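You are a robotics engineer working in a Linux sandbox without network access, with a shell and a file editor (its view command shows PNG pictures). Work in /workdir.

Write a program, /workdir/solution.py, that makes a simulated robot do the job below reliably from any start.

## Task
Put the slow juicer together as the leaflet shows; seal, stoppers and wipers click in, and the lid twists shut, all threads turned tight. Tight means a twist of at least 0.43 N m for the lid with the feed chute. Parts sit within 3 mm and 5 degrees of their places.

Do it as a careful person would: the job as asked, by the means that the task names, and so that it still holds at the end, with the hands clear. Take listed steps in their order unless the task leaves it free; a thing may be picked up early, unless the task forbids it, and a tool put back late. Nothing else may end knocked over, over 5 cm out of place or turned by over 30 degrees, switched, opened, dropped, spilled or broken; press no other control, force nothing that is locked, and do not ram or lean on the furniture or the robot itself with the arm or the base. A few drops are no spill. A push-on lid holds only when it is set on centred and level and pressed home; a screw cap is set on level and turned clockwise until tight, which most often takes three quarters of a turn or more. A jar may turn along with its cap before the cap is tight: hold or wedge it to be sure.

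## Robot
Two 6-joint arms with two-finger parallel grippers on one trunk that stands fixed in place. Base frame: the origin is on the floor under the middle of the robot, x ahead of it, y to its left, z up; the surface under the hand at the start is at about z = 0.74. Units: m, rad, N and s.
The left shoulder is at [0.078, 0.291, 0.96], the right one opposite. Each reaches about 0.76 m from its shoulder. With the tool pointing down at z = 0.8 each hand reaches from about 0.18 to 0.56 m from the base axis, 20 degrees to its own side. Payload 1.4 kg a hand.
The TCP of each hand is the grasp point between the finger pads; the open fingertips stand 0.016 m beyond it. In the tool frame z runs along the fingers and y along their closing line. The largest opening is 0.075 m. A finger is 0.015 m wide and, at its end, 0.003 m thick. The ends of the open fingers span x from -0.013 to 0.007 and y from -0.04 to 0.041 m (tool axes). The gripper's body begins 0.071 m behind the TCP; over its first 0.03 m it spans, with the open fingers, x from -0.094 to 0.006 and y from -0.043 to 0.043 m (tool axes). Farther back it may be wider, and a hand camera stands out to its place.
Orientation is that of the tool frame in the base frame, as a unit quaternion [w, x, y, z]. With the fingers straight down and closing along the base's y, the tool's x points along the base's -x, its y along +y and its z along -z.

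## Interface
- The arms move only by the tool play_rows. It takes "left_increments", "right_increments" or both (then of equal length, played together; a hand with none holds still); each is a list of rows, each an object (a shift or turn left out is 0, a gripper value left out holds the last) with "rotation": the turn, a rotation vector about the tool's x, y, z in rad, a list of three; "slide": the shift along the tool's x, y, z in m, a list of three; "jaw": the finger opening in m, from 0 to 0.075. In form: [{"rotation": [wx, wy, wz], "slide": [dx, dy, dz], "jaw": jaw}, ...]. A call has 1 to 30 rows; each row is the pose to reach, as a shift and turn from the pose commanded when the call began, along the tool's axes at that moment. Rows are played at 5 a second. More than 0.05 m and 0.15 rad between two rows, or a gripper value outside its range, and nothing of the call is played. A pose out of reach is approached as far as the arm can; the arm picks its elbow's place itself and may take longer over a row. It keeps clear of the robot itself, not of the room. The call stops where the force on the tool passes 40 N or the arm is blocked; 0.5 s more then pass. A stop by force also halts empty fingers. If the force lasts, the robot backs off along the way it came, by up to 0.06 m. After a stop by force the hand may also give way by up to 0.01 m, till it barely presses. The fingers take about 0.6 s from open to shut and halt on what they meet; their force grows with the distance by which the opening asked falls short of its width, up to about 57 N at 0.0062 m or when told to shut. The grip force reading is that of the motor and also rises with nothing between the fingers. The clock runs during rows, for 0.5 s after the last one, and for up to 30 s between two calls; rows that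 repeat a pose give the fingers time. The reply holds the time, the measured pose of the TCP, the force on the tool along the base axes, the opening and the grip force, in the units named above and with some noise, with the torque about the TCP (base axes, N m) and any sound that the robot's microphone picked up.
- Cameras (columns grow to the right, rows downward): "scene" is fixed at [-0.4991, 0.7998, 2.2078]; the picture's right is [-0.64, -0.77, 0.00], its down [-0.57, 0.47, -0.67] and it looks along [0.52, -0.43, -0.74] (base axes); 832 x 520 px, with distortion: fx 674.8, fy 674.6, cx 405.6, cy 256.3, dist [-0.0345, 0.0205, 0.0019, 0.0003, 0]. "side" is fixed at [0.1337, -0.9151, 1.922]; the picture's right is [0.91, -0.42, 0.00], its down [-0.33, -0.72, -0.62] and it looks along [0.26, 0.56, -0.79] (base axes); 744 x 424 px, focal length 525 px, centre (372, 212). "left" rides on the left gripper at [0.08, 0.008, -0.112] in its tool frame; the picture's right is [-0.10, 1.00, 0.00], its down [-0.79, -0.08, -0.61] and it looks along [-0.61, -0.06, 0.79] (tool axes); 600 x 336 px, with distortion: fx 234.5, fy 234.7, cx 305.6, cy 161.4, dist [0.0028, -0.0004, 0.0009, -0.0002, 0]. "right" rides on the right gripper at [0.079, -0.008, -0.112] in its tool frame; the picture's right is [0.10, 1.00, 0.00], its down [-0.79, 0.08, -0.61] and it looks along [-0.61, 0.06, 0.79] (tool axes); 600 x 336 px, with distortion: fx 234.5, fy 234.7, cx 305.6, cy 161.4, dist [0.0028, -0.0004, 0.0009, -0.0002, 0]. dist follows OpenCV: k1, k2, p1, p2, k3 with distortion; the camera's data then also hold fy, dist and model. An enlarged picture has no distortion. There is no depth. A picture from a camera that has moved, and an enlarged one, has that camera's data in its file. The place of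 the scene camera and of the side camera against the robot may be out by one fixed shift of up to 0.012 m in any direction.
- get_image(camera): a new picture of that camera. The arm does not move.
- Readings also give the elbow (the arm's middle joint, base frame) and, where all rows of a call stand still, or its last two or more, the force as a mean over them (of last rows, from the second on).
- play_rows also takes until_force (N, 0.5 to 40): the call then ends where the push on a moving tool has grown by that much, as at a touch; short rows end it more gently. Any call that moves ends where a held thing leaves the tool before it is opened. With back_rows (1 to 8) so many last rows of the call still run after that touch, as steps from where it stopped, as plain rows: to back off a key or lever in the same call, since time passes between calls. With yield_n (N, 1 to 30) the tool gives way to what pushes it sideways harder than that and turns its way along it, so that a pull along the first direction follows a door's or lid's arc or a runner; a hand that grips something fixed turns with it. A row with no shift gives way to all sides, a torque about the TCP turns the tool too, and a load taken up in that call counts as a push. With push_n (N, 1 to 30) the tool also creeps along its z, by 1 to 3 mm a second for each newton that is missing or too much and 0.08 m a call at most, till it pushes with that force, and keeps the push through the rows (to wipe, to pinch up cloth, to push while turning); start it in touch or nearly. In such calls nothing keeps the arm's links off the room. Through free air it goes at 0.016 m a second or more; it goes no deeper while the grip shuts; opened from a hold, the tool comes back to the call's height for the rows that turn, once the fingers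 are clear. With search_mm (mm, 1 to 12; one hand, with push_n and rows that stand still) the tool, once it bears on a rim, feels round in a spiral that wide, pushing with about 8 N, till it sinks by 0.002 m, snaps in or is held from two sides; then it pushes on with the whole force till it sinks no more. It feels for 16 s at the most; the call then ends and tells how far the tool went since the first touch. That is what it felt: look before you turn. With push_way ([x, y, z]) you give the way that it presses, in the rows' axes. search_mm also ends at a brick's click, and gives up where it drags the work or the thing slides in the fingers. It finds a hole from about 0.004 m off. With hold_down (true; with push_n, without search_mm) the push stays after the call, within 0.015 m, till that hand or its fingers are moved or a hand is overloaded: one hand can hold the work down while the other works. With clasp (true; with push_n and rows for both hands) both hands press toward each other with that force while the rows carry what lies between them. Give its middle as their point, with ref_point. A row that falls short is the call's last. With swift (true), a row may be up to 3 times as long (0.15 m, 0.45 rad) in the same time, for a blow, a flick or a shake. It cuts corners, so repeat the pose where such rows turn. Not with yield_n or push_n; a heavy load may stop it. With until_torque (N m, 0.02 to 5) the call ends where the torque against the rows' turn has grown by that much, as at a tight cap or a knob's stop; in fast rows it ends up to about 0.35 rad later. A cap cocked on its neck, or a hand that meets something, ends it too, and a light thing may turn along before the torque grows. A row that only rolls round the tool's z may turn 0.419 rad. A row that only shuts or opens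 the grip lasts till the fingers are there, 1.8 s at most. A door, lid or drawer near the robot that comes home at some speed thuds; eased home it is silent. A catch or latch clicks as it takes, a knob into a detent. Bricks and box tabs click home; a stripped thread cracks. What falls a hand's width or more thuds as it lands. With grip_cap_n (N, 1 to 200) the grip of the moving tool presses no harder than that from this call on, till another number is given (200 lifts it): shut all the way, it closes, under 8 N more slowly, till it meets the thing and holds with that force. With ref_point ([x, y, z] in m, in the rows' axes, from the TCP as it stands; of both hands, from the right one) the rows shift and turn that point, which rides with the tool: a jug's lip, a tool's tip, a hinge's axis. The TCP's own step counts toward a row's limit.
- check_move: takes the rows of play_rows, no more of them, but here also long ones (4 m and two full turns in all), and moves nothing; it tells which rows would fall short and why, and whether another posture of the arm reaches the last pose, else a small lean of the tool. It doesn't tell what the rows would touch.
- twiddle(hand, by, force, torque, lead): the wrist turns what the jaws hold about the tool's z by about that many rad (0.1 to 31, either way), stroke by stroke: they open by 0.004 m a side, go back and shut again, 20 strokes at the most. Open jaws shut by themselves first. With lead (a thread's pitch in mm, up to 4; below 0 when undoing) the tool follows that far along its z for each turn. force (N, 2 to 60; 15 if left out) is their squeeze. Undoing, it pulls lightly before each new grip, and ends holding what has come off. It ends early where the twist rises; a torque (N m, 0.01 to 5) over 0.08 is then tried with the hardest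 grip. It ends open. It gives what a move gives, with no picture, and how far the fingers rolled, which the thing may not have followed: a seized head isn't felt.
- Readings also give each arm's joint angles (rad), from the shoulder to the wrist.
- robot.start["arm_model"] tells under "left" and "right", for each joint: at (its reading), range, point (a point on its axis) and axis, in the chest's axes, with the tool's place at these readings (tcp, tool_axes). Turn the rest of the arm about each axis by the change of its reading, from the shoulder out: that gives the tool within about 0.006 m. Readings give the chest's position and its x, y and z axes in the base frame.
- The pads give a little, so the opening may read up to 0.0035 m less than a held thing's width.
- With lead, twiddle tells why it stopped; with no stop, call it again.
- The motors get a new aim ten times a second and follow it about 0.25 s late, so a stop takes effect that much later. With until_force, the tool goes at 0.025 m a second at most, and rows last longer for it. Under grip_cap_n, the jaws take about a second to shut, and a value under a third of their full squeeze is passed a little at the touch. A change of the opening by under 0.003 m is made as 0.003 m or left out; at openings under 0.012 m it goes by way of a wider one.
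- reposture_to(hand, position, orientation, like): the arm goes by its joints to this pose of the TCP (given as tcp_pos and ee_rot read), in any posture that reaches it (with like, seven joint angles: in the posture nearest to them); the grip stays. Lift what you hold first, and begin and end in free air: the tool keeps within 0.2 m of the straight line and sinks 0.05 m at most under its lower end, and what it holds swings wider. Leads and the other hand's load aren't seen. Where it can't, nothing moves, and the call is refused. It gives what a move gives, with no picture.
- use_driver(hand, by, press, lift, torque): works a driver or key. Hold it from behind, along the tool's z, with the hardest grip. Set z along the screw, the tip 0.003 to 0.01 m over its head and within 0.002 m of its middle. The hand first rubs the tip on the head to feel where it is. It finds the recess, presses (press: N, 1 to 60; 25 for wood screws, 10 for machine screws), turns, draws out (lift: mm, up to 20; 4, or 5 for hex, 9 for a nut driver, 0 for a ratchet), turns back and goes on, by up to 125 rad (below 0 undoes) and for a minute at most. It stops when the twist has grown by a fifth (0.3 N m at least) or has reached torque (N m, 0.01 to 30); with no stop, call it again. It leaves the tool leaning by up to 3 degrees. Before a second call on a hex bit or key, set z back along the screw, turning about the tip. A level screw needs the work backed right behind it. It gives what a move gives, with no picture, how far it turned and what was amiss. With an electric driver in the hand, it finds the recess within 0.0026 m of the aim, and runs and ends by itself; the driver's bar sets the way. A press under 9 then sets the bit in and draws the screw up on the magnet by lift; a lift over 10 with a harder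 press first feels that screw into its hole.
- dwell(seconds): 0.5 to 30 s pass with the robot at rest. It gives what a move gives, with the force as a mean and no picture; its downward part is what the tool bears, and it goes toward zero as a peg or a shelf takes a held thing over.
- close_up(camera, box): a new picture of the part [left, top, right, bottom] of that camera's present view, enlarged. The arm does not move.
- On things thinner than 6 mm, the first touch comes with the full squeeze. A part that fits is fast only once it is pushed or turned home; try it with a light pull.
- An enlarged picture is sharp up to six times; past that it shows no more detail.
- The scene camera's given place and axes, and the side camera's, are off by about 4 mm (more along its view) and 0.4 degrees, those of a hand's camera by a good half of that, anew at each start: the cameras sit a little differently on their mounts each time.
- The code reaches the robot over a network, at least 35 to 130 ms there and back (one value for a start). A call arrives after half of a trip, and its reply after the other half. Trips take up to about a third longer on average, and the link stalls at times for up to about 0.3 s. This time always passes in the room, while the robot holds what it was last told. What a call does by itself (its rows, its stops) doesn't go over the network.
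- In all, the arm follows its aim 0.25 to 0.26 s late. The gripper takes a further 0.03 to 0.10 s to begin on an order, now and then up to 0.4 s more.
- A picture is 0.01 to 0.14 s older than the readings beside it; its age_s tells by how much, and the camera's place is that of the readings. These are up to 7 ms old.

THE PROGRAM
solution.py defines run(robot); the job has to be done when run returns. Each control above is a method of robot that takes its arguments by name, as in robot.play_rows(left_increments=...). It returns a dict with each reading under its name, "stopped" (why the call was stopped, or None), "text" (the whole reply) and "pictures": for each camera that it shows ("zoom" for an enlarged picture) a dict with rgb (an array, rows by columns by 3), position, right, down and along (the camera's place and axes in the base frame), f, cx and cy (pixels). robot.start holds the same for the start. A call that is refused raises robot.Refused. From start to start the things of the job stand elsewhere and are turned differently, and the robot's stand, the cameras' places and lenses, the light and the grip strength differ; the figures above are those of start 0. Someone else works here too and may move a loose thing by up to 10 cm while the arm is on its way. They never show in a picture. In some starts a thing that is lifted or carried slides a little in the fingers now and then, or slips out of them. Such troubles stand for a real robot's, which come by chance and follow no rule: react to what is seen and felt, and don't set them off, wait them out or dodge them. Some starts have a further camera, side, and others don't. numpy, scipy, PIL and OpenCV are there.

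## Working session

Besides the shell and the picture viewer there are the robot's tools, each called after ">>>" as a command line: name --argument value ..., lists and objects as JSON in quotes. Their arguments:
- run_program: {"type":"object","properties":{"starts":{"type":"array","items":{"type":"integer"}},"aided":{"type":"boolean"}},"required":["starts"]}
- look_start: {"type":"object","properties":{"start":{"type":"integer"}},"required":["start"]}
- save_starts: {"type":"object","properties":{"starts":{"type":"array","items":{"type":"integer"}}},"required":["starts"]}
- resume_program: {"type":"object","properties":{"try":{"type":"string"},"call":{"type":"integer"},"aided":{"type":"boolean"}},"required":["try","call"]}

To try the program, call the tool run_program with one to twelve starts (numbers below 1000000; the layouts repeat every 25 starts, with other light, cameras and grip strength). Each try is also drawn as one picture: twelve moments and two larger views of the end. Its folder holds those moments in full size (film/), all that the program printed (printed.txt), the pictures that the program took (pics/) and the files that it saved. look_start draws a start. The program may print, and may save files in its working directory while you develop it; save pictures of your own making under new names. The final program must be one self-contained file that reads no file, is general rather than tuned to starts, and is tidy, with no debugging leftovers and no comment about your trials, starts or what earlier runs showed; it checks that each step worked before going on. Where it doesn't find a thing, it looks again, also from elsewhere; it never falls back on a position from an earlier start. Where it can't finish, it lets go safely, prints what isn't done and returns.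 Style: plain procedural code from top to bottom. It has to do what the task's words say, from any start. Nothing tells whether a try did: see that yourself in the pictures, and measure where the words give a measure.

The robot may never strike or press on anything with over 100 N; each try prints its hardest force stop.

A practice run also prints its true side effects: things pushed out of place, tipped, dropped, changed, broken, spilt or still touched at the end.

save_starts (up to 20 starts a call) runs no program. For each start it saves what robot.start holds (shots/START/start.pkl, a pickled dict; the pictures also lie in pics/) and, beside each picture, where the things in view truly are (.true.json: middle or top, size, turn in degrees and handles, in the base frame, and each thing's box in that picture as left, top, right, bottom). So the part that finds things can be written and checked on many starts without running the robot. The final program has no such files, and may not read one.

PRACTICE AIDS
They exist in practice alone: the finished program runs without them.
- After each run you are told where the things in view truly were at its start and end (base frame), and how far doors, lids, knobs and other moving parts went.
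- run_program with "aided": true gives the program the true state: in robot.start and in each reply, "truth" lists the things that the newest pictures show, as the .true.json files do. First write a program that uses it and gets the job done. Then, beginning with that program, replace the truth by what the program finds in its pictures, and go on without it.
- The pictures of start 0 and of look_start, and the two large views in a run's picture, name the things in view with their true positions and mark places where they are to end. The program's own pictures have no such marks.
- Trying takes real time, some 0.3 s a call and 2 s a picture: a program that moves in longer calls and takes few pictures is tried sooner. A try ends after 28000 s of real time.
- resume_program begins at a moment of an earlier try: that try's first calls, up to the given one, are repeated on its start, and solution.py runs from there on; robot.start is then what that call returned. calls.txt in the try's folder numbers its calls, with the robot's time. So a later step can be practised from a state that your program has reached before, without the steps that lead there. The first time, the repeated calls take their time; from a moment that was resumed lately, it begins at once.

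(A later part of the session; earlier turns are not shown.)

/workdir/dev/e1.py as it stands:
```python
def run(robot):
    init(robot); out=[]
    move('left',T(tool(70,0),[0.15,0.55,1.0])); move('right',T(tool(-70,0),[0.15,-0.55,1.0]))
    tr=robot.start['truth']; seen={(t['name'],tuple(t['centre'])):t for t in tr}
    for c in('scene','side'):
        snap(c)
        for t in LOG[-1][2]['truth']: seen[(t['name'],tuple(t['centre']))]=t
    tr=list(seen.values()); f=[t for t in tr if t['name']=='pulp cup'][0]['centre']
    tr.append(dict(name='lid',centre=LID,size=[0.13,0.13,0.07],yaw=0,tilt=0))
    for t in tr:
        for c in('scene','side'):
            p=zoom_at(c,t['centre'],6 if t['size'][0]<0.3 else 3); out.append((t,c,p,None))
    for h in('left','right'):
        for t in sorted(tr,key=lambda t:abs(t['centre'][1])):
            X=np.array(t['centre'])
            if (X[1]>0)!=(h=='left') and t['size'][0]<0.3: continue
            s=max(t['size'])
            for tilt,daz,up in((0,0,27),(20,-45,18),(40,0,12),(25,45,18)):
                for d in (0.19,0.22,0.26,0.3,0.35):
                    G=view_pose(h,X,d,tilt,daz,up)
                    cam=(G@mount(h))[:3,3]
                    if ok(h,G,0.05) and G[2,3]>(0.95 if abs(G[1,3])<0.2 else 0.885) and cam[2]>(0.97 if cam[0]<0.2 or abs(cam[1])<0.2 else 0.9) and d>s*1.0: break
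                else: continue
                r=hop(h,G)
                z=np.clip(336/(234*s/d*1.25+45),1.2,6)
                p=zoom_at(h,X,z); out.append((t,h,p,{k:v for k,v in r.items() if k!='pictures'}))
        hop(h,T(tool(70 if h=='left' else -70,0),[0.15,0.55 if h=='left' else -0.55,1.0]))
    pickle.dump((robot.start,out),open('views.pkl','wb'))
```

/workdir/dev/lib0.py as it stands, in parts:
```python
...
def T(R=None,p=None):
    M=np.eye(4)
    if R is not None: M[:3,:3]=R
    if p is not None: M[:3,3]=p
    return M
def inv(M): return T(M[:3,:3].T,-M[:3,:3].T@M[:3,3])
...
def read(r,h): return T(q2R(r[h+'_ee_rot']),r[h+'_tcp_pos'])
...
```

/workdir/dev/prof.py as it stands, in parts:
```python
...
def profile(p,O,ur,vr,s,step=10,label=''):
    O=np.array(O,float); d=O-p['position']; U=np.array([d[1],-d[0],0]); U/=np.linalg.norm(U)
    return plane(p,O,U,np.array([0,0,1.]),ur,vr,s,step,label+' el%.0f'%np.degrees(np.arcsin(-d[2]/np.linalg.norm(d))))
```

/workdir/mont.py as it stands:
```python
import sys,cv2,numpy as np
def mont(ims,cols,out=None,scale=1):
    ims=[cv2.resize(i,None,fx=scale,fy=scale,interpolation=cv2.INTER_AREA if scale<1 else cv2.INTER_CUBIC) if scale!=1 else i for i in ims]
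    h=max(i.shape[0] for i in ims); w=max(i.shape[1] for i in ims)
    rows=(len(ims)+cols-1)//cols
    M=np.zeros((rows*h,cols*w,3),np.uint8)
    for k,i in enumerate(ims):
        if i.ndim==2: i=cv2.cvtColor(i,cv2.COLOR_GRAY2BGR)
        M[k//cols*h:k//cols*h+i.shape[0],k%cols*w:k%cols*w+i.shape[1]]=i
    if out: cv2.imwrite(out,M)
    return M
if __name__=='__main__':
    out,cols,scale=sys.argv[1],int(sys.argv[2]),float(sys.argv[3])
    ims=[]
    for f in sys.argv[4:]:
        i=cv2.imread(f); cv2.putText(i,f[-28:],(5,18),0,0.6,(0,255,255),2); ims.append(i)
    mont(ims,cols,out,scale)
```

View /workdir/v/a.png

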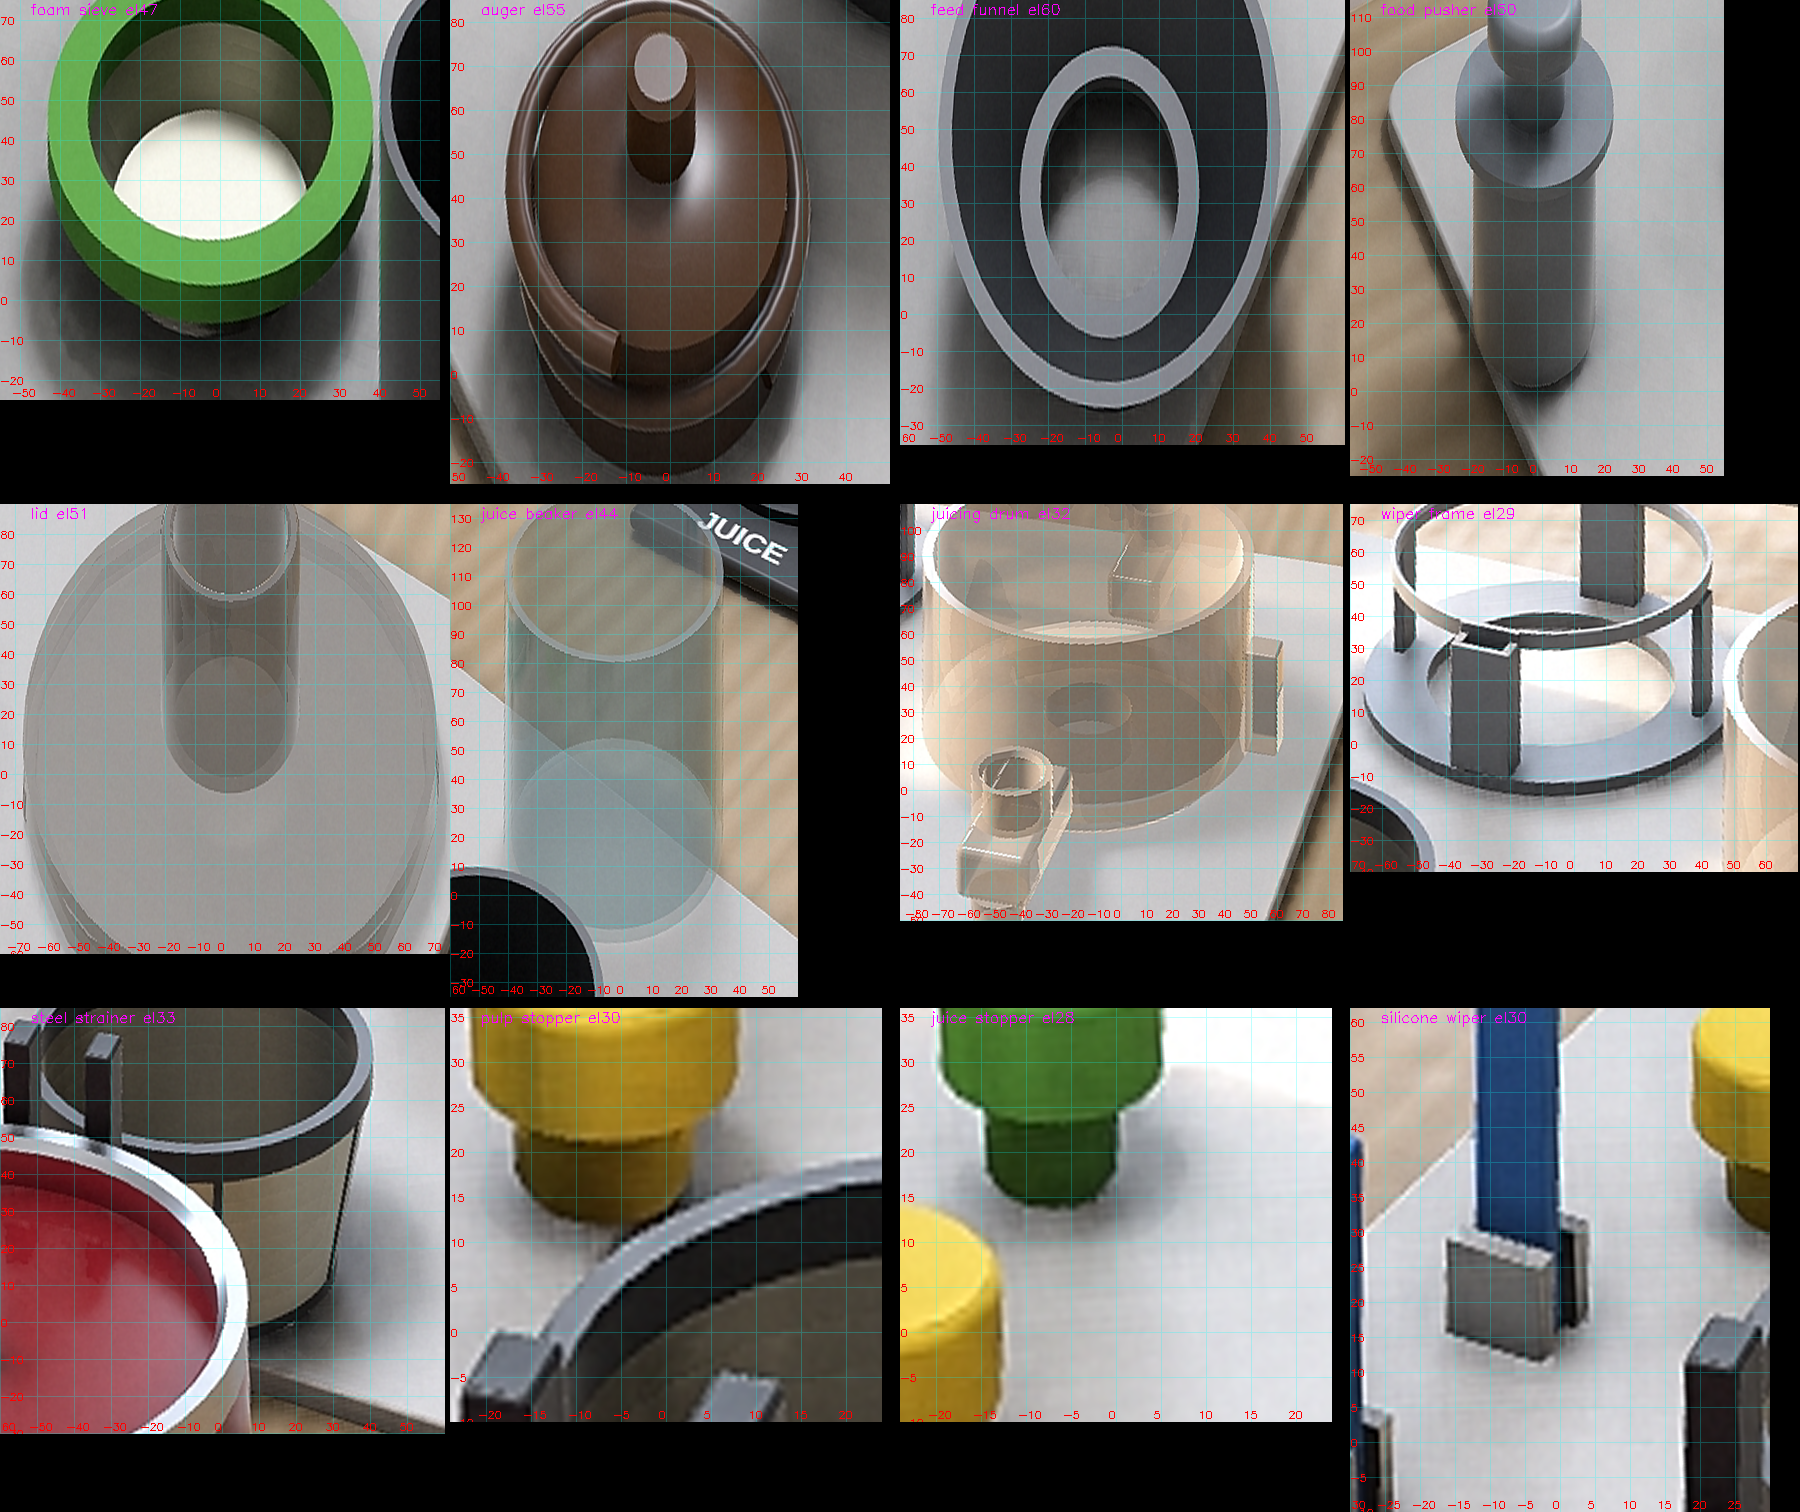

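```bash
cd /workdir; mkdir -p src; cat > src/00_head.py <<'EOF'
"""Put the slow juicer together as its leaflet shows.

Every part has a small solid model. Its pose is found by fitting the model's edges to enlarged
pictures, and is measured again before each grip, in the grip, and after each step.
"""
import itertools

import cv2
import numpy as np
from scipy.spatial.transform import Rotation

MM = 1e-3
DEG = np.pi / 180
X, Y, Z = np.eye(3)
TABLE = 0.74
MAT = 0.748


# ---------------------------------------------------------------- poses

def turn(vector):
    return cv2.Rodrigues(np.asarray(vector, float))[0]


def turn_of(matrix):
    return Rotation.from_matrix(matrix[:3, :3]).as_rotvec()


def pose(rotation=None, position=None):
    m = np.eye(4)
    if rotation is not None:
        m[:3, :3] = rotation
    if position is not None:
        m[:3, 3] = position
    return m


def inverse(m):
    return pose(m[:3, :3].T, -m[:3, :3].T @ m[:3, 3])


def apply(m, points):
    return np.asarray(points) @ m[:3, :3].T + m[:3, 3]


def shifted(m, shift):
    return pose(m[:3, :3], m[:3, 3] + shift)


def turned(m, vector, pivot):
    r = turn(vector)
    return pose(r @ m[:3, :3], pivot + r @ (m[:3, 3] - pivot))


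def norm(v):
    return np.linalg.norm(v, axis=-1)


def unit(v):
    return v / (norm(v)[..., None] + 1e-12)


def wrap(angle, period=2 * np.pi):
    return (angle + period / 2) % period - period / 2


def heading(v):
    return np.arctan2(v[1], v[0])


def flat(angle):
    return np.array([np.cos(angle), np.sin(angle), 0.0])


def angle_between(a, b):
    return np.arctan2(norm(np.cross(a, b)), a @ b)


def swing(a, b):
    """The shortest turn, as a vector, that brings direction a to direction b."""
    return unit(np.cross(a, b)) * angle_between(a, b)


def between(a, b, share):
    return pose(turn(share * turn_of(b[:3, :3] @ a[:3, :3].T)) @ a[:3, :3],
                a[:3, 3] + share * (b[:3, 3] - a[:3, 3]))


def standing(position, yaw=0.0):
    return pose(turn(yaw * Z), position)

EOF
cat > src/10_solids.py <<'EOF'

# ---------------------------------------------------------------- solid models (sizes in mm)

def lathe(*corners, at=(0, 0)):
    """A solid of revolution. Corners are (radius, height, mark), up the outside and down the inside.

    Mark 1: the corner shows as a line; 0: only where it is the outline; -1: never.
    """
    c = np.array(corners, float)
    return {'rz': c[:, :2] * MM, 'mark': c[:, 2], 'at': np.array([*at, 0.0]) * MM}


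def block(x, y, z, mark=1):
    low, high = np.array([x, y, z], float).T * MM
    return {'low': np.minimum(low, high), 'high': np.maximum(low, high), 'mark': mark}


def ring_points(solid, radius, height, angles):
    radial = np.stack([np.cos(angles), np.sin(angles), 0 * angles], 1)
    return solid['at'] + radial * np.reshape(radius, (-1, 1)) + np.reshape(height, (-1, 1)) * Z, radial


def face_normals(solid):
    step = np.roll(solid['rz'], -1, 0) - solid['rz']
    return unit(np.stack([step[:, 1], -step[:, 0]], 1))


def creases(solid, spacing):
    """Points on a solid's corners: place, direction, the two faces' normals and the mark."""
    out = []
    if 'rz' in solid:
        normals = face_normals(solid)
        for k, (radius, height) in enumerate(solid['rz']):
            if radius > 0 and solid['mark'][k] >= 0:
                count = max(20, int(2 * np.pi * radius / spacing))
                points, radial = ring_points(solid, radius, np.full(count, height),
                                             np.arange(count) * 2 * np.pi / count)
                faces = [radial * n[0] + Z * n[1] for n in (normals[k - 1], normals[k])]
                out.append(np.c_[points, np.cross(Z, radial), faces[0], faces[1], np.full(count, solid['mark'][k])])
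    elif solid['mark'] >= 0:
        ends = np.array([solid['low'], solid['high']])
        for a, i, j in itertools.product(range(3), (0, 1), (0, 1)):
            b, c = (a + 1) % 3, (a + 2) % 3
            count = max(2, int((ends[1, a] - ends[0, a]) / spacing))
            row = np.zeros((count, 13))
            row[:, a] = ends[0, a] + (np.arange(count) + 0.7) / (count + 0.4) * (ends[1, a] - ends[0, a])
            row[:, [b, c, 3 + a, 6 + b, 9 + c, 12]] = ends[i, b], ends[j, c], 1, 2 * i - 1, 2 * j - 1, solid['mark']
            out.append(row)
    return out


def model(solids, spacing, clear=False, **more):
    part = dict(solids=solids, spacing=spacing * MM, clear=clear, **more)
    part['creases'] = np.vstack([c for s in solids for c in creases(s, part['spacing'])])
    part['skin'] = np.vstack([skin(s, max(part['spacing'] * 2, 4 * MM)) for s in solids])
    low, high = part['skin'].min(0), part['skin'].max(0)
    part['middle'] = np.array([0, 0, (low[2] + high[2]) / 2])
    part['radius'] = norm(part['skin'] - part['middle']).max()
    part['height'] = high[2]
    return part


def skin(solid, spacing):
    """Points spread over a solid's surface."""
    if 'rz' not in solid:
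        axes = [np.linspace(a, b, int((b - a) / spacing) + 2) for a, b in zip(solid['low'], solid['high'])]
        grid = np.stack(np.meshgrid(*axes), -1).reshape(-1, 3)
        return grid[((grid == solid['low']) | (grid == solid['high'])).any(1)]
    out = []
    for a, b in zip(solid['rz'], np.roll(solid['rz'], -1, 0)):
        for radius, height in np.linspace(a, b, int(norm(b - a) / spacing) + 1, endpoint=False):
            count = int(2 * np.pi * radius / spacing) + 1
            out.append(ring_points(solid, radius, np.full(count, height), np.arange(count) * 2 * np.pi / count)[0])
    return np.vstack(out)


def outline(part, eye):
    """The edges that a camera at eye could see: points, their directions and the ways out of the solid."""
    c = part['creases']
    view = eye - c[:, :3]
    front = [(c[:, k:k + 3] * view).sum(1) > 0 for k in (6, 9)]
    marked = (c[:, 12] > 0) & (front[0] | front[1] | part['clear'])
    c = c[(front[0] != front[1]) | marked]
    out = [np.c_[c[:, :6], unit(c[:, 6:9] + c[:, 9:12])]]
    for solid in part['solids']:
        if 'rz' not in solid:
            continue
        e = eye - solid['at']
        for a, b, n in zip(solid['rz'], np.roll(solid['rz'], -1, 0), face_normals(solid)):
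            if n[0] < 0.2 or norm(b - a) < 2.5 * MM:
                continue
            cosine = (a[0] + (b[0] - a[0]) * (e[2] - a[1]) / (b[1] - a[1])) / (np.hypot(e[0], e[1]) + 1e-9)
            if abs(cosine) < 0.95:
                count = max(2, int(norm(b - a) / part['spacing']))
                rz = np.tile(a + (np.arange(count)[:, None] + 0.5) / count * (b - a), (2, 1))
                angles = heading(e) + np.repeat([-1, 1], count) * np.arccos(cosine)
                points, radial = ring_points(solid, rz[:, 0], rz[:, 1], angles)
                out.append(np.c_[points, Z * n[0] - radial * n[1], radial * n[0] + Z * n[1]])
    out = np.vstack(out)
    return out[:, :3], out[:, 3:6], out[:, 6:]


def hides(part, points, eye):
    """Which of the points the part hides from the eye."""
    hidden = np.zeros(len(points), bool)
    ray = eye - points
    share = np.clip(((part['middle'] - points) * ray).sum(1) / (ray * ray).sum(1), 0, 1)
    near = np.flatnonzero(norm(points + share[:, None] * ray - part['middle']) < part['radius'])
    if not len(near):
        return hidden
    d = ray[near] + 1e-12
    for solid in part['solids']:
        if 'rz' not in solid:
            t = (np.array([solid['low'], solid['high']])[:, None] - points[near]) / d
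            hidden[near] |= np.maximum(t.min(0).max(1), 0) < np.minimum(t.max(0).min(1), 1)
            continue
        p = points[near] - solid['at']
        a = solid['rz']
        dr, dz = (np.roll(a, -1, 0) - a).T
        dz = np.where(np.abs(dz) < 1e-6, 1e-6, dz)
        t0, t1 = (a[:, 1] - p[:, 2:]) / d[:, 2:], dz / d[:, 2:]
        dd, pd = (d[:, :2] ** 2).sum(1)[:, None], (p[:, :2] * d[:, :2]).sum(1)[:, None]
        qa = dd * t1 ** 2 - dr ** 2 + 1e-20
        qb = (dd * t0 + pd) * t1 - a[:, 0] * dr
        qc = (p[:, :2] ** 2).sum(1)[:, None] + (2 * pd + dd * t0) * t0 - a[:, 0] ** 2
        square = qb * qb - qa * qc
        for sign in (-1, 1):
            along = (sign * np.sqrt(np.maximum(square, 0)) - qb) / qa
            t = t0 + along * t1
            hidden[near] |= ((square > 0) & (along >= 0) & (along <= 1) & (t > 0) & (t < 1)).any(1)
    return hidden


def distance(part, points):
    """How far the points lie outside the part (below 0: inside)."""
    best = np.full(len(points), np.inf)
    for solid in part['solids']:
        if 'rz' in solid:
            p = points - solid['at']
            a = solid['rz']
            dr, dz = (np.roll(a, -1, 0) - a).T
            r, z = np.hypot(p[:, 0], p[:, 1])[:, None] - a[:, 0], p[:, 2:] - a[:, 1]
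            share = np.clip((r * dr + z * dz) / (dr * dr + dz * dz), 0, 1)
            gap = np.sqrt(((r - share * dr) ** 2 + (z - share * dz) ** 2).min(1))
            crossings = ((z < 0) != (z < dz)) & (r < dr * z / (dz + 1e-12))
            gap[crossings.sum(1) % 2 == 1] *= -1
        else:
            over = np.maximum(solid['low'] - points, points - solid['high'])
            gap = norm(np.maximum(over, 0)) + np.minimum(over.max(1), 0)
        best = np.minimum(best, gap)
    return best

EOF
cat > src/30_fit.py <<'EOF'

# ---------------------------------------------------------------- where things are, and edge fitting

PLACE = {}    # name -> pose, in the frame of its parent
PARENT = {}   # name -> what it rides on; absent for what stands in the room


def chain(name):
    return [name] + (chain(PARENT[name]) if name in PARENT else [])


def where(name):
    return where(PARENT[name]) @ PLACE[name] if name in PARENT else PLACE[name]


def put(name, m):
    PLACE[name] = inverse(where(PARENT[name])) @ m if name in PARENT else m


def attach(name, parent):
    m = where(name)
    PARENT.pop(name, None)
    if parent:
        PARENT[name] = parent
    put(name, m)


def middle(name):
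    return apply(where(name), PARTS[name]['middle']) if name in PARTS else where(name)[:3, 3]


def make_shot(picture, camera):
    """An undistorted picture in brightness and two colour channels, with its level of grain."""
    mix = np.array([[0.45, 0.65, 0.35], [0.8, -0.8, 0.0], [0.35, 0.35, -0.7]], np.float32)
    image = cv2.GaussianBlur(cv2.transform(picture['rgb'].astype(np.float32), mix), (0, 0), 0.9)
    grain = np.percentile(norm(image[2::3, ::3] - image[:-2:3, ::3]), 35) / 2
    return {'rgb': picture['rgb'], 'image': image, 'grain': grain, 'camera': camera, 'fields': {},
            'f': picture['f'], 'centre': np.array([picture['cx'], picture['cy']]) - PIXEL_ORIGIN,
            'size': np.array(image.shape[1::-1]), 'masks': []}


def project(shot, points):
    p = apply(inverse(where(shot['camera'])), points)
    return shot['centre'] + shot['f'] * p[..., :2] / np.maximum(p[..., 2:], 1e-3), p[..., 2]


def edge_points(shot, name, others=True):
    """The part's edge points that the picture should show: in its frame, as pixels, and the pixels' normals."""
    part, m, eye = PARTS[name], where(name), where(shot['camera'])[:3, 3]
    local_eye = apply(inverse(m), eye)
    points, along, outward = outline(part, local_eye)
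    pixels, depth = project(shot, apply(m, points))
    keep = (depth > 0.02) & (pixels > 4).all(1) & (pixels < shot['size'] - 5).all(1)
    keep &= apply(m, points)[:, 2] > TABLE - 0.03
    if not part['clear']:
        keep[keep] = ~hides(part, (points + 0.4 * MM * outward)[keep], local_eye)
    for other in PLACE if others else ():
        if other != name and other in PARTS and not PARTS[other]['clear'] and keep.any():
            back = inverse(where(other))
            lifted = (points + 0.6 * MM * outward + 1.5 * MM * unit(local_eye - points))[keep]
            keep[keep] = ~hides(PARTS[other], apply(back @ m, lifted), apply(back, eye))
    for hull, near in shot['masks'] if others else ():
        side = np.roll(hull, -1, 0) - hull
        offset = pixels[:, None] - hull
        keep &= ~((side[:, 0] * offset[..., 1] - side[:, 1] * offset[..., 0] > 0).all(1) & (depth > near))
    points, pixels = points[keep], pixels[keep]
    tangent = unit(project(shot, apply(m, points + 0.1 * MM * along[keep]))[0] - pixels)
    return points, pixels, tangent[:, ::-1] * [1, -1]


def edges_across(shot, pixels, normals, reach):
    """The strongest edges within reach along each normal: their offsets and strengths (0 to 1)."""
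    offsets = np.arange(-reach - 2, reach + 3, dtype=np.float32)
    line = pixels[:, None] + offsets[:, None] * normals[:, None]
    colour = 0
    for aside in (-3, -1.5, 0, 1.5, 3):
        at = (line + aside * normals[:, None, ::-1] * [1, -1]).astype(np.float32)
        colour = colour + cv2.remap(shot['image'], at, None, cv2.INTER_LINEAR, borderMode=cv2.BORDER_REPLICATE)
    slope = norm(colour[:, 2:] - colour[:, :-2]).astype(np.float32) / 10
    before, here, after = slope[:, :-2], slope[:, 1:-1], slope[:, 2:]
    floor = 1.3 * shot['grain'] + 0.25
    strength = here ** 2 / (here ** 2 + floor ** 2 * 2) * np.sqrt(here / (here + 5 * floor))
    strength *= np.minimum(1, 1.6 * here / (cv2.dilate(slope, np.ones((1, 9), np.uint8))[:, 1:-1] + 1e-6))
    strength *= (here > before) & (here >= after)
    exact = offsets[2:-2] + np.clip(0.5 * (after - before) / (2 * here - before - after + 1e-6), -0.5, 0.5)
    best = np.argsort(-strength, 1)[:, :6]
    return np.take_along_axis(exact, best, 1), np.take_along_axis(strength, best, 1)


def spread(shift, angle, axes=None):
    """A pose's uncertainty as a covariance, from a shift in mm and an angle in degrees (one or three each)."""
    c = np.diag(np.r_[np.ones(3) * shift * MM, np.ones(3) * angle * DEG] ** 2)
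    return c if axes is None else np.kron(np.eye(2), axes) @ c @ np.kron(np.eye(2), axes).T


def nudge(name, step):
    put(name, shifted(turned(where(name), step[3:], middle(name)), step[:3]))


def departure(name, old):
    """How far a thing now lies from its old place in its parent's frame."""
    m = where(name)
    old = where(PARENT[name]) @ old if name in PARENT else old
    local = apply(inverse(m), middle(name))
    return np.r_[apply(m, local) - apply(old, local), turn_of(m[:3, :3] @ old[:3, :3].T)]


def scan(shot, name, reach):
    points, pixels, normals = edge_points(shot, name)
    if len(points) < 6:
        return None
    scale = shot['f'] / norm(middle(name) - where(shot['camera'])[:3, 3])
    offsets, strengths = edges_across(shot, pixels, normals, int(np.clip(reach * scale, 5, 40)))
    noise = np.hypot(0.5, 0.15 * MM * scale) * np.sqrt(max(1.0, len(points) / 50))
    return dict(shot=shot, name=name, points=points, pixels=pixels, normals=normals, scale=scale,
                offsets=offsets, strengths=strengths, noise=noise, tight=np.hypot(0.8, 0.2 * MM * scale))


def match(s, width):
    """Soft choice among the edges near each model point: the miss in pixels, its weight, and the support."""
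    world = apply(where(s['name']), s['points'])
    gap = s['offsets'] - ((project(s['shot'], world)[0] - s['pixels']) * s['normals']).sum(1)[:, None]
    likely = s['strengths'] * np.exp(-0.5 * (gap / max(width * s['scale'], s['tight'])) ** 2)
    total = likely.sum(1)
    return world, (likely * gap).sum(1) / (total + 1e-9), total / (total + 0.2), likely.max(1)


def pixel_slopes(s, world, free):
    """How each point's pixel moves along its normal with a shift and turn of each free thing."""
    camera = where(s['shot']['camera'])
    p = apply(inverse(camera), world)
    pull = np.c_[s['normals'], -(s['normals'] * p[:, :2]).sum(1) / p[:, 2]] * s['shot']['f'] / p[:, 2:]
    pull = pull @ camera[:3, :3].T
    slopes = np.zeros((len(p), 6 * len(free)))
    for k, name in enumerate(free):
        sign = (name in chain(s['name'])) - (name in chain(s['shot']['camera']))
        if sign:
            slopes[:, 6 * k:6 * k + 6] = sign * np.c_[pull, np.cross(world - middle(name), pull)]
    return slopes


def fit(views, free, widths=(2.0, 0.7, 0.0), anchor=None):
    """Move the free things till the models' edges lie on those of the pictures.

    views: (shot, part) pairs. free: name -> covariance about its place in anchor (or where it is now).
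    Returns each view's support (0 to 1) and number of points, and each free thing's covariance.
    """
    anchor = anchor or {name: PLACE[name] for name in free}
    prior = np.zeros((6 * len(free),) * 2)
    for k, name in enumerate(free):
        prior[6 * k:6 * k + 6, 6 * k:6 * k + 6] = np.linalg.inv(free[name])
    for width, narrower in zip(widths, [*widths[1:], 0.0]):
        scans = [scan(shot, name, (3 * width + 1) * MM) for shot, name in views]
        for share in (0, 0.25, 0.5, 0.75):
            normal = prior.copy()
            right = -prior @ np.concatenate([departure(name, anchor[name]) for name in free])
            for s in filter(None, scans):
                world, miss, weight, _ = match(s, (width + share * (narrower - width)) * MM)
                slopes = pixel_slopes(s, world, free)
                weighted = slopes.T * weight / s['noise'] ** 2
                normal += weighted @ slopes
                right += weighted @ miss
            step = np.linalg.solve(normal, right)
            for k, name in enumerate(free):
                nudge(name, 1.3 * step[6 * k:6 * k + 6])
    covariance = np.linalg.inv(normal)
    support = [(match(s, 0)[3].mean(), len(s['points'])) if s else (0.0, 0) for s in scans]
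    return np.array(support), {n: covariance[6 * k:6 * k + 6, 6 * k:6 * k + 6] for k, n in enumerate(free)}


def edge_field(shot, shrink):
    """The picture's edges, made smaller, as cosine and sine of twice their direction."""
    if shrink not in shot['fields']:
        small = cv2.resize(shot['image'], None, fx=1 / shrink, fy=1 / shrink, interpolation=cv2.INTER_AREA)
        gx, gy = (cv2.Sobel(small, -1, *k, scale=1 / 8) for k in ((1, 0), (0, 1)))
        xx, yy, xy = (gx * gx).sum(2), (gy * gy).sum(2), (gx * gy).sum(2)
        power = xx + yy
        level = 0.7 * power + 0.3 * cv2.dilate(power, np.ones((5, 5), np.uint8)) + (1.2 + shot['grain']) ** 2
        shot['fields'][shrink] = cv2.GaussianBlur(np.dstack([xx - yy, 2 * xy]) / level[..., None], (0, 0), 0.8)
    return shot['fields'][shrink]


def shift_scores(shot, pixels, normals, shifts, shrink):
    """How well an outline agrees with the picture's edges at each of the shifts (in pixels)."""
    pick = np.linspace(0, len(pixels) - 1, min(len(pixels), 220)).astype(int)
    nx, ny = normals[pick].T.astype(np.float32)
    at = ((pixels[pick] + 0.5) / shrink - 0.5).astype(np.float32) + (shifts / shrink).astype(np.float32)[:, None]
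    found = cv2.remap(edge_field(shot, shrink), at, None, cv2.INTER_LINEAR)
    return found.reshape(len(shifts), -1) @ np.stack([nx * nx - ny * ny, 2 * nx * ny], 1).ravel() / len(pick)


def best_shift(shot, names, reach):
    """The shift of the parts across the line of sight that suits the picture best, and its score."""
    found = [edge_points(shot, name) for name in names]
    pixels, normals = (np.vstack([f[k] for f in found]) for k in (1, 2))
    if len(pixels) < 8:
        return np.zeros(3), 0.0
    camera = where(shot['camera'])
    scale = shot['f'] / project(shot, middle(names[0]))[1]
    shrink = int(np.clip(round(min(reach * scale / 18, scale * PARTS[names[0]]['radius'] / 14)), 1, 6))
    steps = min(int(reach * scale / shrink) + 1, 60)
    shifts = np.mgrid[-steps:steps + 1, -steps:steps + 1].reshape(2, -1).T * float(shrink)
    scores = shift_scores(shot, pixels, normals, shifts, shrink)
    best = np.argmax(scores * (1 - 0.15 * (norm(shifts) / (steps * shrink)) ** 2))
    return camera[:3, :2] @ shifts[best] / scale, scores[best]


def slide_camera(shot, names, reach):
    """Turn a camera so that the parts' outlines fall on the picture's."""
    shift, score = best_shift(shot, names, reach)
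    camera = where(shot['camera'])
    sight = middle(names[0]) - camera[:3, 3]
    put(shot['camera'], turned(camera, swing(sight + shift, sight), camera[:3, 3]))
    return score

EOF
cat > dev/params.py <<'EOF'
# parametric models; P holds the numbers
P=dict(
cup_r=38,cup_ri=35.5,cup_h=105,
bk_r=38,bk_ri=35.5,bk_h=95,bk_f=3,
sv_r=41,sv_ri=31,sv_h=29,sv_z=22,sv_rb=25,sv_rt=32,
au_rb=29,au_r=34,au_z=33,au_k=8.5,au_kz=38,au_h=50,au_kt=6.5,
fn_c=26,fn_cz=13,fn_r=46.5,fn_ri=43,fn_h=36,fn_so=24,fn_si=18.5,fn_sz=15,
pu_r=18,pu_fz=66,pu_fr=23.5,pu_ft=70,pu_n=9,pu_kz=84,pu_k=14,pu_h=98,
ld_r=69,ld_z=13,ld_c=22.5,ld_ci=19.5,ld_h=70,
dr_r=65,dr_ri=61,dr_h=76,dr_f=14,dr_hole=16,dr_lug=75,dr_lw=7,dr_l0=15,dr_l1=55,dr_e=121,dr_w=11,dr_s0=14,dr_s1=27,dr_sx=90,dr_sz=40,dr_pr=13,dr_pi=10.3,dr_jr=11,dr_ji=8,
fr_r=59,fr_ri=38,fr_z=4,fr_to=50.5,fr_ti=48.5,fr_t0=41,fr_h=45,fr_p0=48.5,fr_p1=58,fr_pw=9,fr_q0=48,fr_q1=53,fr_qw=4,
st_r=47.5,st_ri=43.5,st_h=58,st_z=51,st_rt=45,st_rb=34,st_hole=23,st_f=3,
ps_r=15,ps_z=12,ps_s=10,js_r=12.5,js_z=12,js_s=7.5,sp_h=26,
se_r=21,se_z=15,se_s=16,se_i=6.5,se_h=25,
wi_x=2.5,wi_y=6,wi_h=54,
br_r=6,br_z=93,br_h=125,br_w=6,br_b=-5,br_f=4,
ba_x=175,ba_y=70,ba_t=8,ba_rb=68,ba_rt=66,ba_z=140,ba_ro=67,ba_ri=62,ba_h=150,ba_f=142,ba_sh=5.5,ba_cx=125,ba_co=43,ba_ci=40,ba_cz=12,ba_hx=72,ba_hy=-52,ba_ho=10,ba_hi=7,ba_hz=35,ba_f0=67,ba_f1=76,ba_fi=8,ba_fo=14,ba_fz=175,
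)
def build(P,only=None):
    class p: pass
    p=type('p',(),P); D={}
    def tube(ro,ri,z0,z1,at=(0,0),m=(1,1,1,1)): return lathe((ro,z0,m[0]),(ro,z1,m[1]),(ri,z1,m[2]),(ri,z0,m[3]),at=at)
    D['cup']=lambda:model([lathe((0,0,0),(p.cup_r,0,0),(p.cup_r,p.cup_h,1),(p.cup_ri,p.cup_h,1),(p.cup_ri,3,-1),(0,3,0))],3)
    D['beaker']=lambda:model([lathe((0,0,0),(p.bk_r,0,1),(p.bk_r,p.bk_h,1),(p.bk_ri,p.bk_h,1),(p.bk_ri,p.bk_f,-1),(0,p.bk_f,0))],3,clear=True)
    D['sieve']=lambda:model([lathe((0,0,0),(p.sv_rb,0,0),(p.sv_rt,p.sv_z,-1),(p.sv_r,p.sv_z,1),(p.sv_r,p.sv_h,1),(p.sv_ri,p.sv_h,1),(p.sv_ri,p.sv_z,1),(p.sv_rb-1,2,-1),(0,2,0))],3)
    D['auger']=lambda:model([lathe((0,0,0),(p.au_rb,0,0),(p.au_r,p.au_z-3,0),(p.au_r-2,p.au_z,0),(p.au_k,p.au_kz,1),(p.au_k,p.au_h-2,0),(p.au_kt,p.au_h,1),(0,p.au_h,0))],2.5)
    D['funnel']=lambda:model([lathe((p.fn_c,0,0),(p.fn_c,p.fn_cz,-1),(p.fn_r,p.fn_h,1),(p.fn_ri,p.fn_h,1),(p.fn_so,p.fn_sz,1),(p.fn_si,p.fn_sz,1),(p.fn_si,p.fn_sz-3,0),(p.fn_c-2.7,p.fn_sz-3,-1),(p.fn_c-2.7,0,0))],3)
    D['pusher']=lambda:model([lathe((0,0,0),(p.pu_r-1.5,0,0),(p.pu_r,1.5,0),(p.pu_r,p.pu_fz,-1),(p.pu_fr,p.pu_fz,0),(p.pu_fr,p.pu_ft,1),(p.pu_n,p.pu_ft,-1),(p.pu_n,p.pu_kz,-1),(p.pu_k-3,p.pu_kz,0),(p.pu_k,p.pu_kz+3,0),(p.pu_k,p.pu_h-3,0),(p.pu_k-3,p.pu_h,0),(0,p.pu_h,0))],2.5)
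    D['lid']=lambda:model([lathe((p.ld_r,0,0),(p.ld_r,p.ld_z,1),(p.ld_c,p.ld_z,1),(p.ld_c,p.ld_h,1),(p.ld_ci,p.ld_h,1),(p.ld_ci,p.ld_z-3,-1),(p.ld_r-3,p.ld_z-3,-1),(p.ld_r-3,0,-1))],3.5,clear=True)
    D['drum']=lambda:model([lathe((p.dr_hole,0,-1),(p.dr_r,0,0),(p.dr_r,p.dr_h,1),(p.dr_ri,p.dr_h,1),(p.dr_ri,p.dr_f,-1),(p.dr_hole,p.dr_f,1)),
        block((-p.dr_lw,p.dr_lw),(p.dr_r,p.dr_lug),(p.dr_l0,p.dr_l1),0),
        block((p.dr_r,p.dr_e),(-p.dr_w,p.dr_w),(p.dr_s0,p.dr_s1),0),block((-p.dr_r,-p.dr_e),(-p.dr_w,p.dr_w),(p.dr_s0,p.dr_s1),0),
        tube(p.dr_pr,p.dr_pi,p.dr_s1,p.dr_sz,(p.dr_sx,0),(-1,1,1,-1)),tube(p.dr_jr,p.dr_ji,p.dr_s1,p.dr_sz,(-p.dr_sx,0),(-1,1,1,-1))],3.5,clear=True)
    D['frame']=lambda:model([tube(p.fr_r,p.fr_ri,0,p.fr_z),tube(p.fr_to,p.fr_ti,p.fr_t0,p.fr_h,m=(0,0,0,0))]+[b for s in(-1,1) for b in(block((s*p.fr_p0,s*p.fr_p1),(-p.fr_pw,p.fr_pw),(p.fr_z,p.fr_h)),block((-p.fr_qw,p.fr_qw),(s*p.fr_q0,s*p.fr_q1),(p.fr_z,p.fr_t0),0))],3)
    D['strainer']=lambda:model([lathe((p.st_rb,0,0),(p.st_rt,p.st_z,-1),(p.st_r,p.st_z,1),(p.st_r,p.st_h,1),(p.st_ri,p.st_h,1),(p.st_ri,p.st_z,-1),(p.st_rb-1,p.st_f,-1),(p.st_hole,p.st_f,0),(p.st_hole,0,0))],3)
    def plug(s,z,r,h,i=0): return lathe((i,0,0),(s-1,0,0),(s,1,0),(s,z,-1),(r-0.7,z,0),(r,z+0.7,0),(r,h-1,0),(r-1,h,0),(i,h,1))
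    D['pulp stopper']=lambda:model([plug(p.ps_s,p.ps_z,p.ps_r,p.sp_h)],1.5)
    D['juice stopper']=lambda:model([plug(p.js_s,p.js_z,p.js_r,p.sp_h)],1.5)
    D['seal']=lambda:model([plug(p.se_s,p.se_z,p.se_r,p.se_h,p.se_i)],2)
    D['wiper 1']=D['wiper 2']=lambda:model([block((-p.wi_x,p.wi_x),(-p.wi_y,p.wi_y),(0,p.wi_h),0)],1.5)
    D['brush']=lambda:model([lathe((0,0,0),(p.br_r-1,0,0),(p.br_r,1,0),(p.br_r,p.br_z,-1),(0,p.br_z,0)),block((p.br_b,p.br_f),(-p.br_w,p.br_w),(p.br_z,p.br_h),0),block((p.br_f,14),(-5,5),(p.br_z+2,p.br_h-1),-1)],2.5)
    D['base']=lambda:model([block((-p.ba_x,p.ba_x),(-p.ba_y,p.ba_y),(0,p.ba_t),0),
        lathe((0,p.ba_t,0),(p.ba_rb,p.ba_t,1),(p.ba_rt,p.ba_z,-1),(p.ba_ro,p.ba_z,1),(p.ba_ro,p.ba_h,1),(p.ba_ri,p.ba_h,1),(p.ba_ri,p.ba_f,-1),(p.ba_sh,p.ba_f,-1),(p.ba_sh,175,0),(0,175,0)),
        tube(p.ba_co,p.ba_ci,p.ba_t,p.ba_cz,(p.ba_cx,0),(-1,1,1,-1)),tube(p.ba_co,p.ba_ci,p.ba_t,p.ba_cz,(-p.ba_cx,0),(-1,1,1,-1)),tube(p.ba_ho,p.ba_hi,p.ba_t,p.ba_hz,(p.ba_hx,p.ba_hy),(-1,1,1,-1)),
        block((p.ba_fi,p.ba_fo),(p.ba_f0,p.ba_f1),(150,p.ba_fz),0),block((-p.ba_fi,-p.ba_fo),(p.ba_f0,p.ba_f1),(150,p.ba_fz),0),block((-p.ba_fo,p.ba_fo),(p.ba_f0,p.ba_f1),(115,150),0)],4)
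    return {n:f() for n,f in D.items() if only is None or n==only}
EOF
cat > dev/env.py <<'EOF'
import pickle,sys,time,json,os
sys.path.insert(0,'/workdir')
from mont import mont
for f in('00_head','10_solids','30_fit'): exec(open(f'/workdir/src/{f}.py').read())
np.set_printoptions(precision=3, suppress=True, linewidth=200)
exec(open('/workdir/dev/params.py').read())
if os.path.exists('/workdir/dev/P.json'): P.update(json.load(open('/workdir/dev/P.json')))
PARTS=build(P); PIXEL_ORIGIN=0.0
NAMES={'juicer motor base':'base','juice beaker':'beaker','foam sieve':'sieve','pulp cup':'cup','cleaning brush':'brush','juicing drum':'drum','wiper frame':'frame','steel strainer':'strainer','auger':'auger','feed funnel':'funnel','food pusher':'pusher','shaft seal':'seal','juice stopper':'juice stopper','pulp stopper':'pulp stopper','lid':'lid'}
def campose(p):
    R=np.array([p['right'],p['down'],p['along']]).T; u,s,v=np.linalg.svd(R); return pose(u@v,p['position'])
def truth_poses(tr):
    out={}; w=0
    for t in tr:
        n=NAMES.get(t['name'])
        if n is None: w+=1; n=f'wiper {w}'
        c=np.array(t['centre']); R=turn(Z*t['yaw']*DEG); mid=np.array([0,0,t['size'][2]/2])
        if n=='brush': R=R@np.array([[0,-1,0],[0,0,-1],[1,0,0.]]); mid=np.array([0.004,0,0.0625])
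        if n=='base': mid[1]=0.003
        if n=='drum': mid[1]=0.005
        if n=='lid': mid[2]=0.032
        out[n]=pose(R,c-R@mid)
    return out
def draw(shot,names,crop=True,size=450,label=''):
    im=shot['rgb'][...,::-1].copy(); pts=[]
    for n in names:
        s=scan(shot,n,0.002)
        if s: pts.append((s['pixels'],match(s,0)[3]))
    if not pts: return np.zeros((size,size,3),np.uint8)
    a=np.vstack([p for p,w in pts]); c=(a.min(0)+a.max(0))/2; r=(a.max(0)-a.min(0)).max()/2*1.12+6
    if not crop: c=shot['size']/2; r=c.max()
    k=size/(2*r); A=np.array([[k,0,size/2-k*c[0]],[0,k,size/2-k*c[1]]]); im=cv2.warpAffine(im,A,(size,size),flags=cv2.INTER_CUBIC)
    for p,w in pts:
        for q,x in zip(p@A[:,:2].T+A[:,2],w): cv2.circle(im,(int(q[0]*16),int(q[1]*16)),17,(255,255,0) if x>0.3 else (0,0,255),-1,cv2.LINE_AA,4)
    cv2.putText(im,label,(4,14),0,0.5,(255,0,255),2); return im
EOF
cat > /tmp/t.py <<'EOF'
exec(open('/workdir/dev/env.py').read())
d=pickle.load(open('runs/004_start2/mos.pkl','rb'))
PLACE.update(truth_poses(d['truth'])); PLACE['cam']=campose(d['scene']); sh=make_shot(d['scene'],'cam'); print(sh['grain'])
print(slide_camera(sh,['strainer','frame','seal','cup','sieve','pulp stopper'],0.025))
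ims=[]
for n in ['base','drum','frame','strainer','seal','pulp stopper','juice stopper','wiper 1']:
    t=time.time(); s,sc=best_shift(sh,[n],0.012); put(n,shifted(where(n),s))
    sup,cov=fit([(sh,n)],{n:spread([5,5,0.5],[0.1,0.1,2])}); print(n,s*1000,sc,sup,time.time()-t)
    ims.append(draw(sh,[n],size=900 if len(ims)<2 else 450,label=n))
cv2.imwrite('v/a.png',np.vstack([mont(ims[:2],2),mont(ims[2:6],4)]))
EOF
python3 /tmp/t.py
```

```text
0.2759362
0.33894452
base [ 3.314 -2.011  0.55 ] 0.28953448 [[  0.286 917.   ]] 0.19837141036987305
drum [ 2.858  0.547 -1.77 ] 0.35026452 [[  0.489 573.   ]] 0.02642083168029785
frame [ 1.198  1.263 -1.759] 0.39760065 [[  0.38 628.  ]] 0.030914783477783203
strainer [ 2.421 -1.581  0.513] 0.45149022 [[  0.285 309.   ]] 0.020328283309936523
seal [-2.108  1.377 -0.446] 0.5830564 [[  0.428 116.   ]] 0.012598037719726562
pulp stopper [-0.181 -0.419  0.49 ] 0.62956506 [[ 0.78 97.  ]] 0.011579036712646484
juice stopper [ 0.761 -1.984  1.624] 0.56459266 [[ 0.849 85.   ]] 0.011738300323486328
wiper 1 [ 0.262 -1.145  1.013] 0.42767286 [[ 0.747 94.   ]] 0.010432004928588867
```

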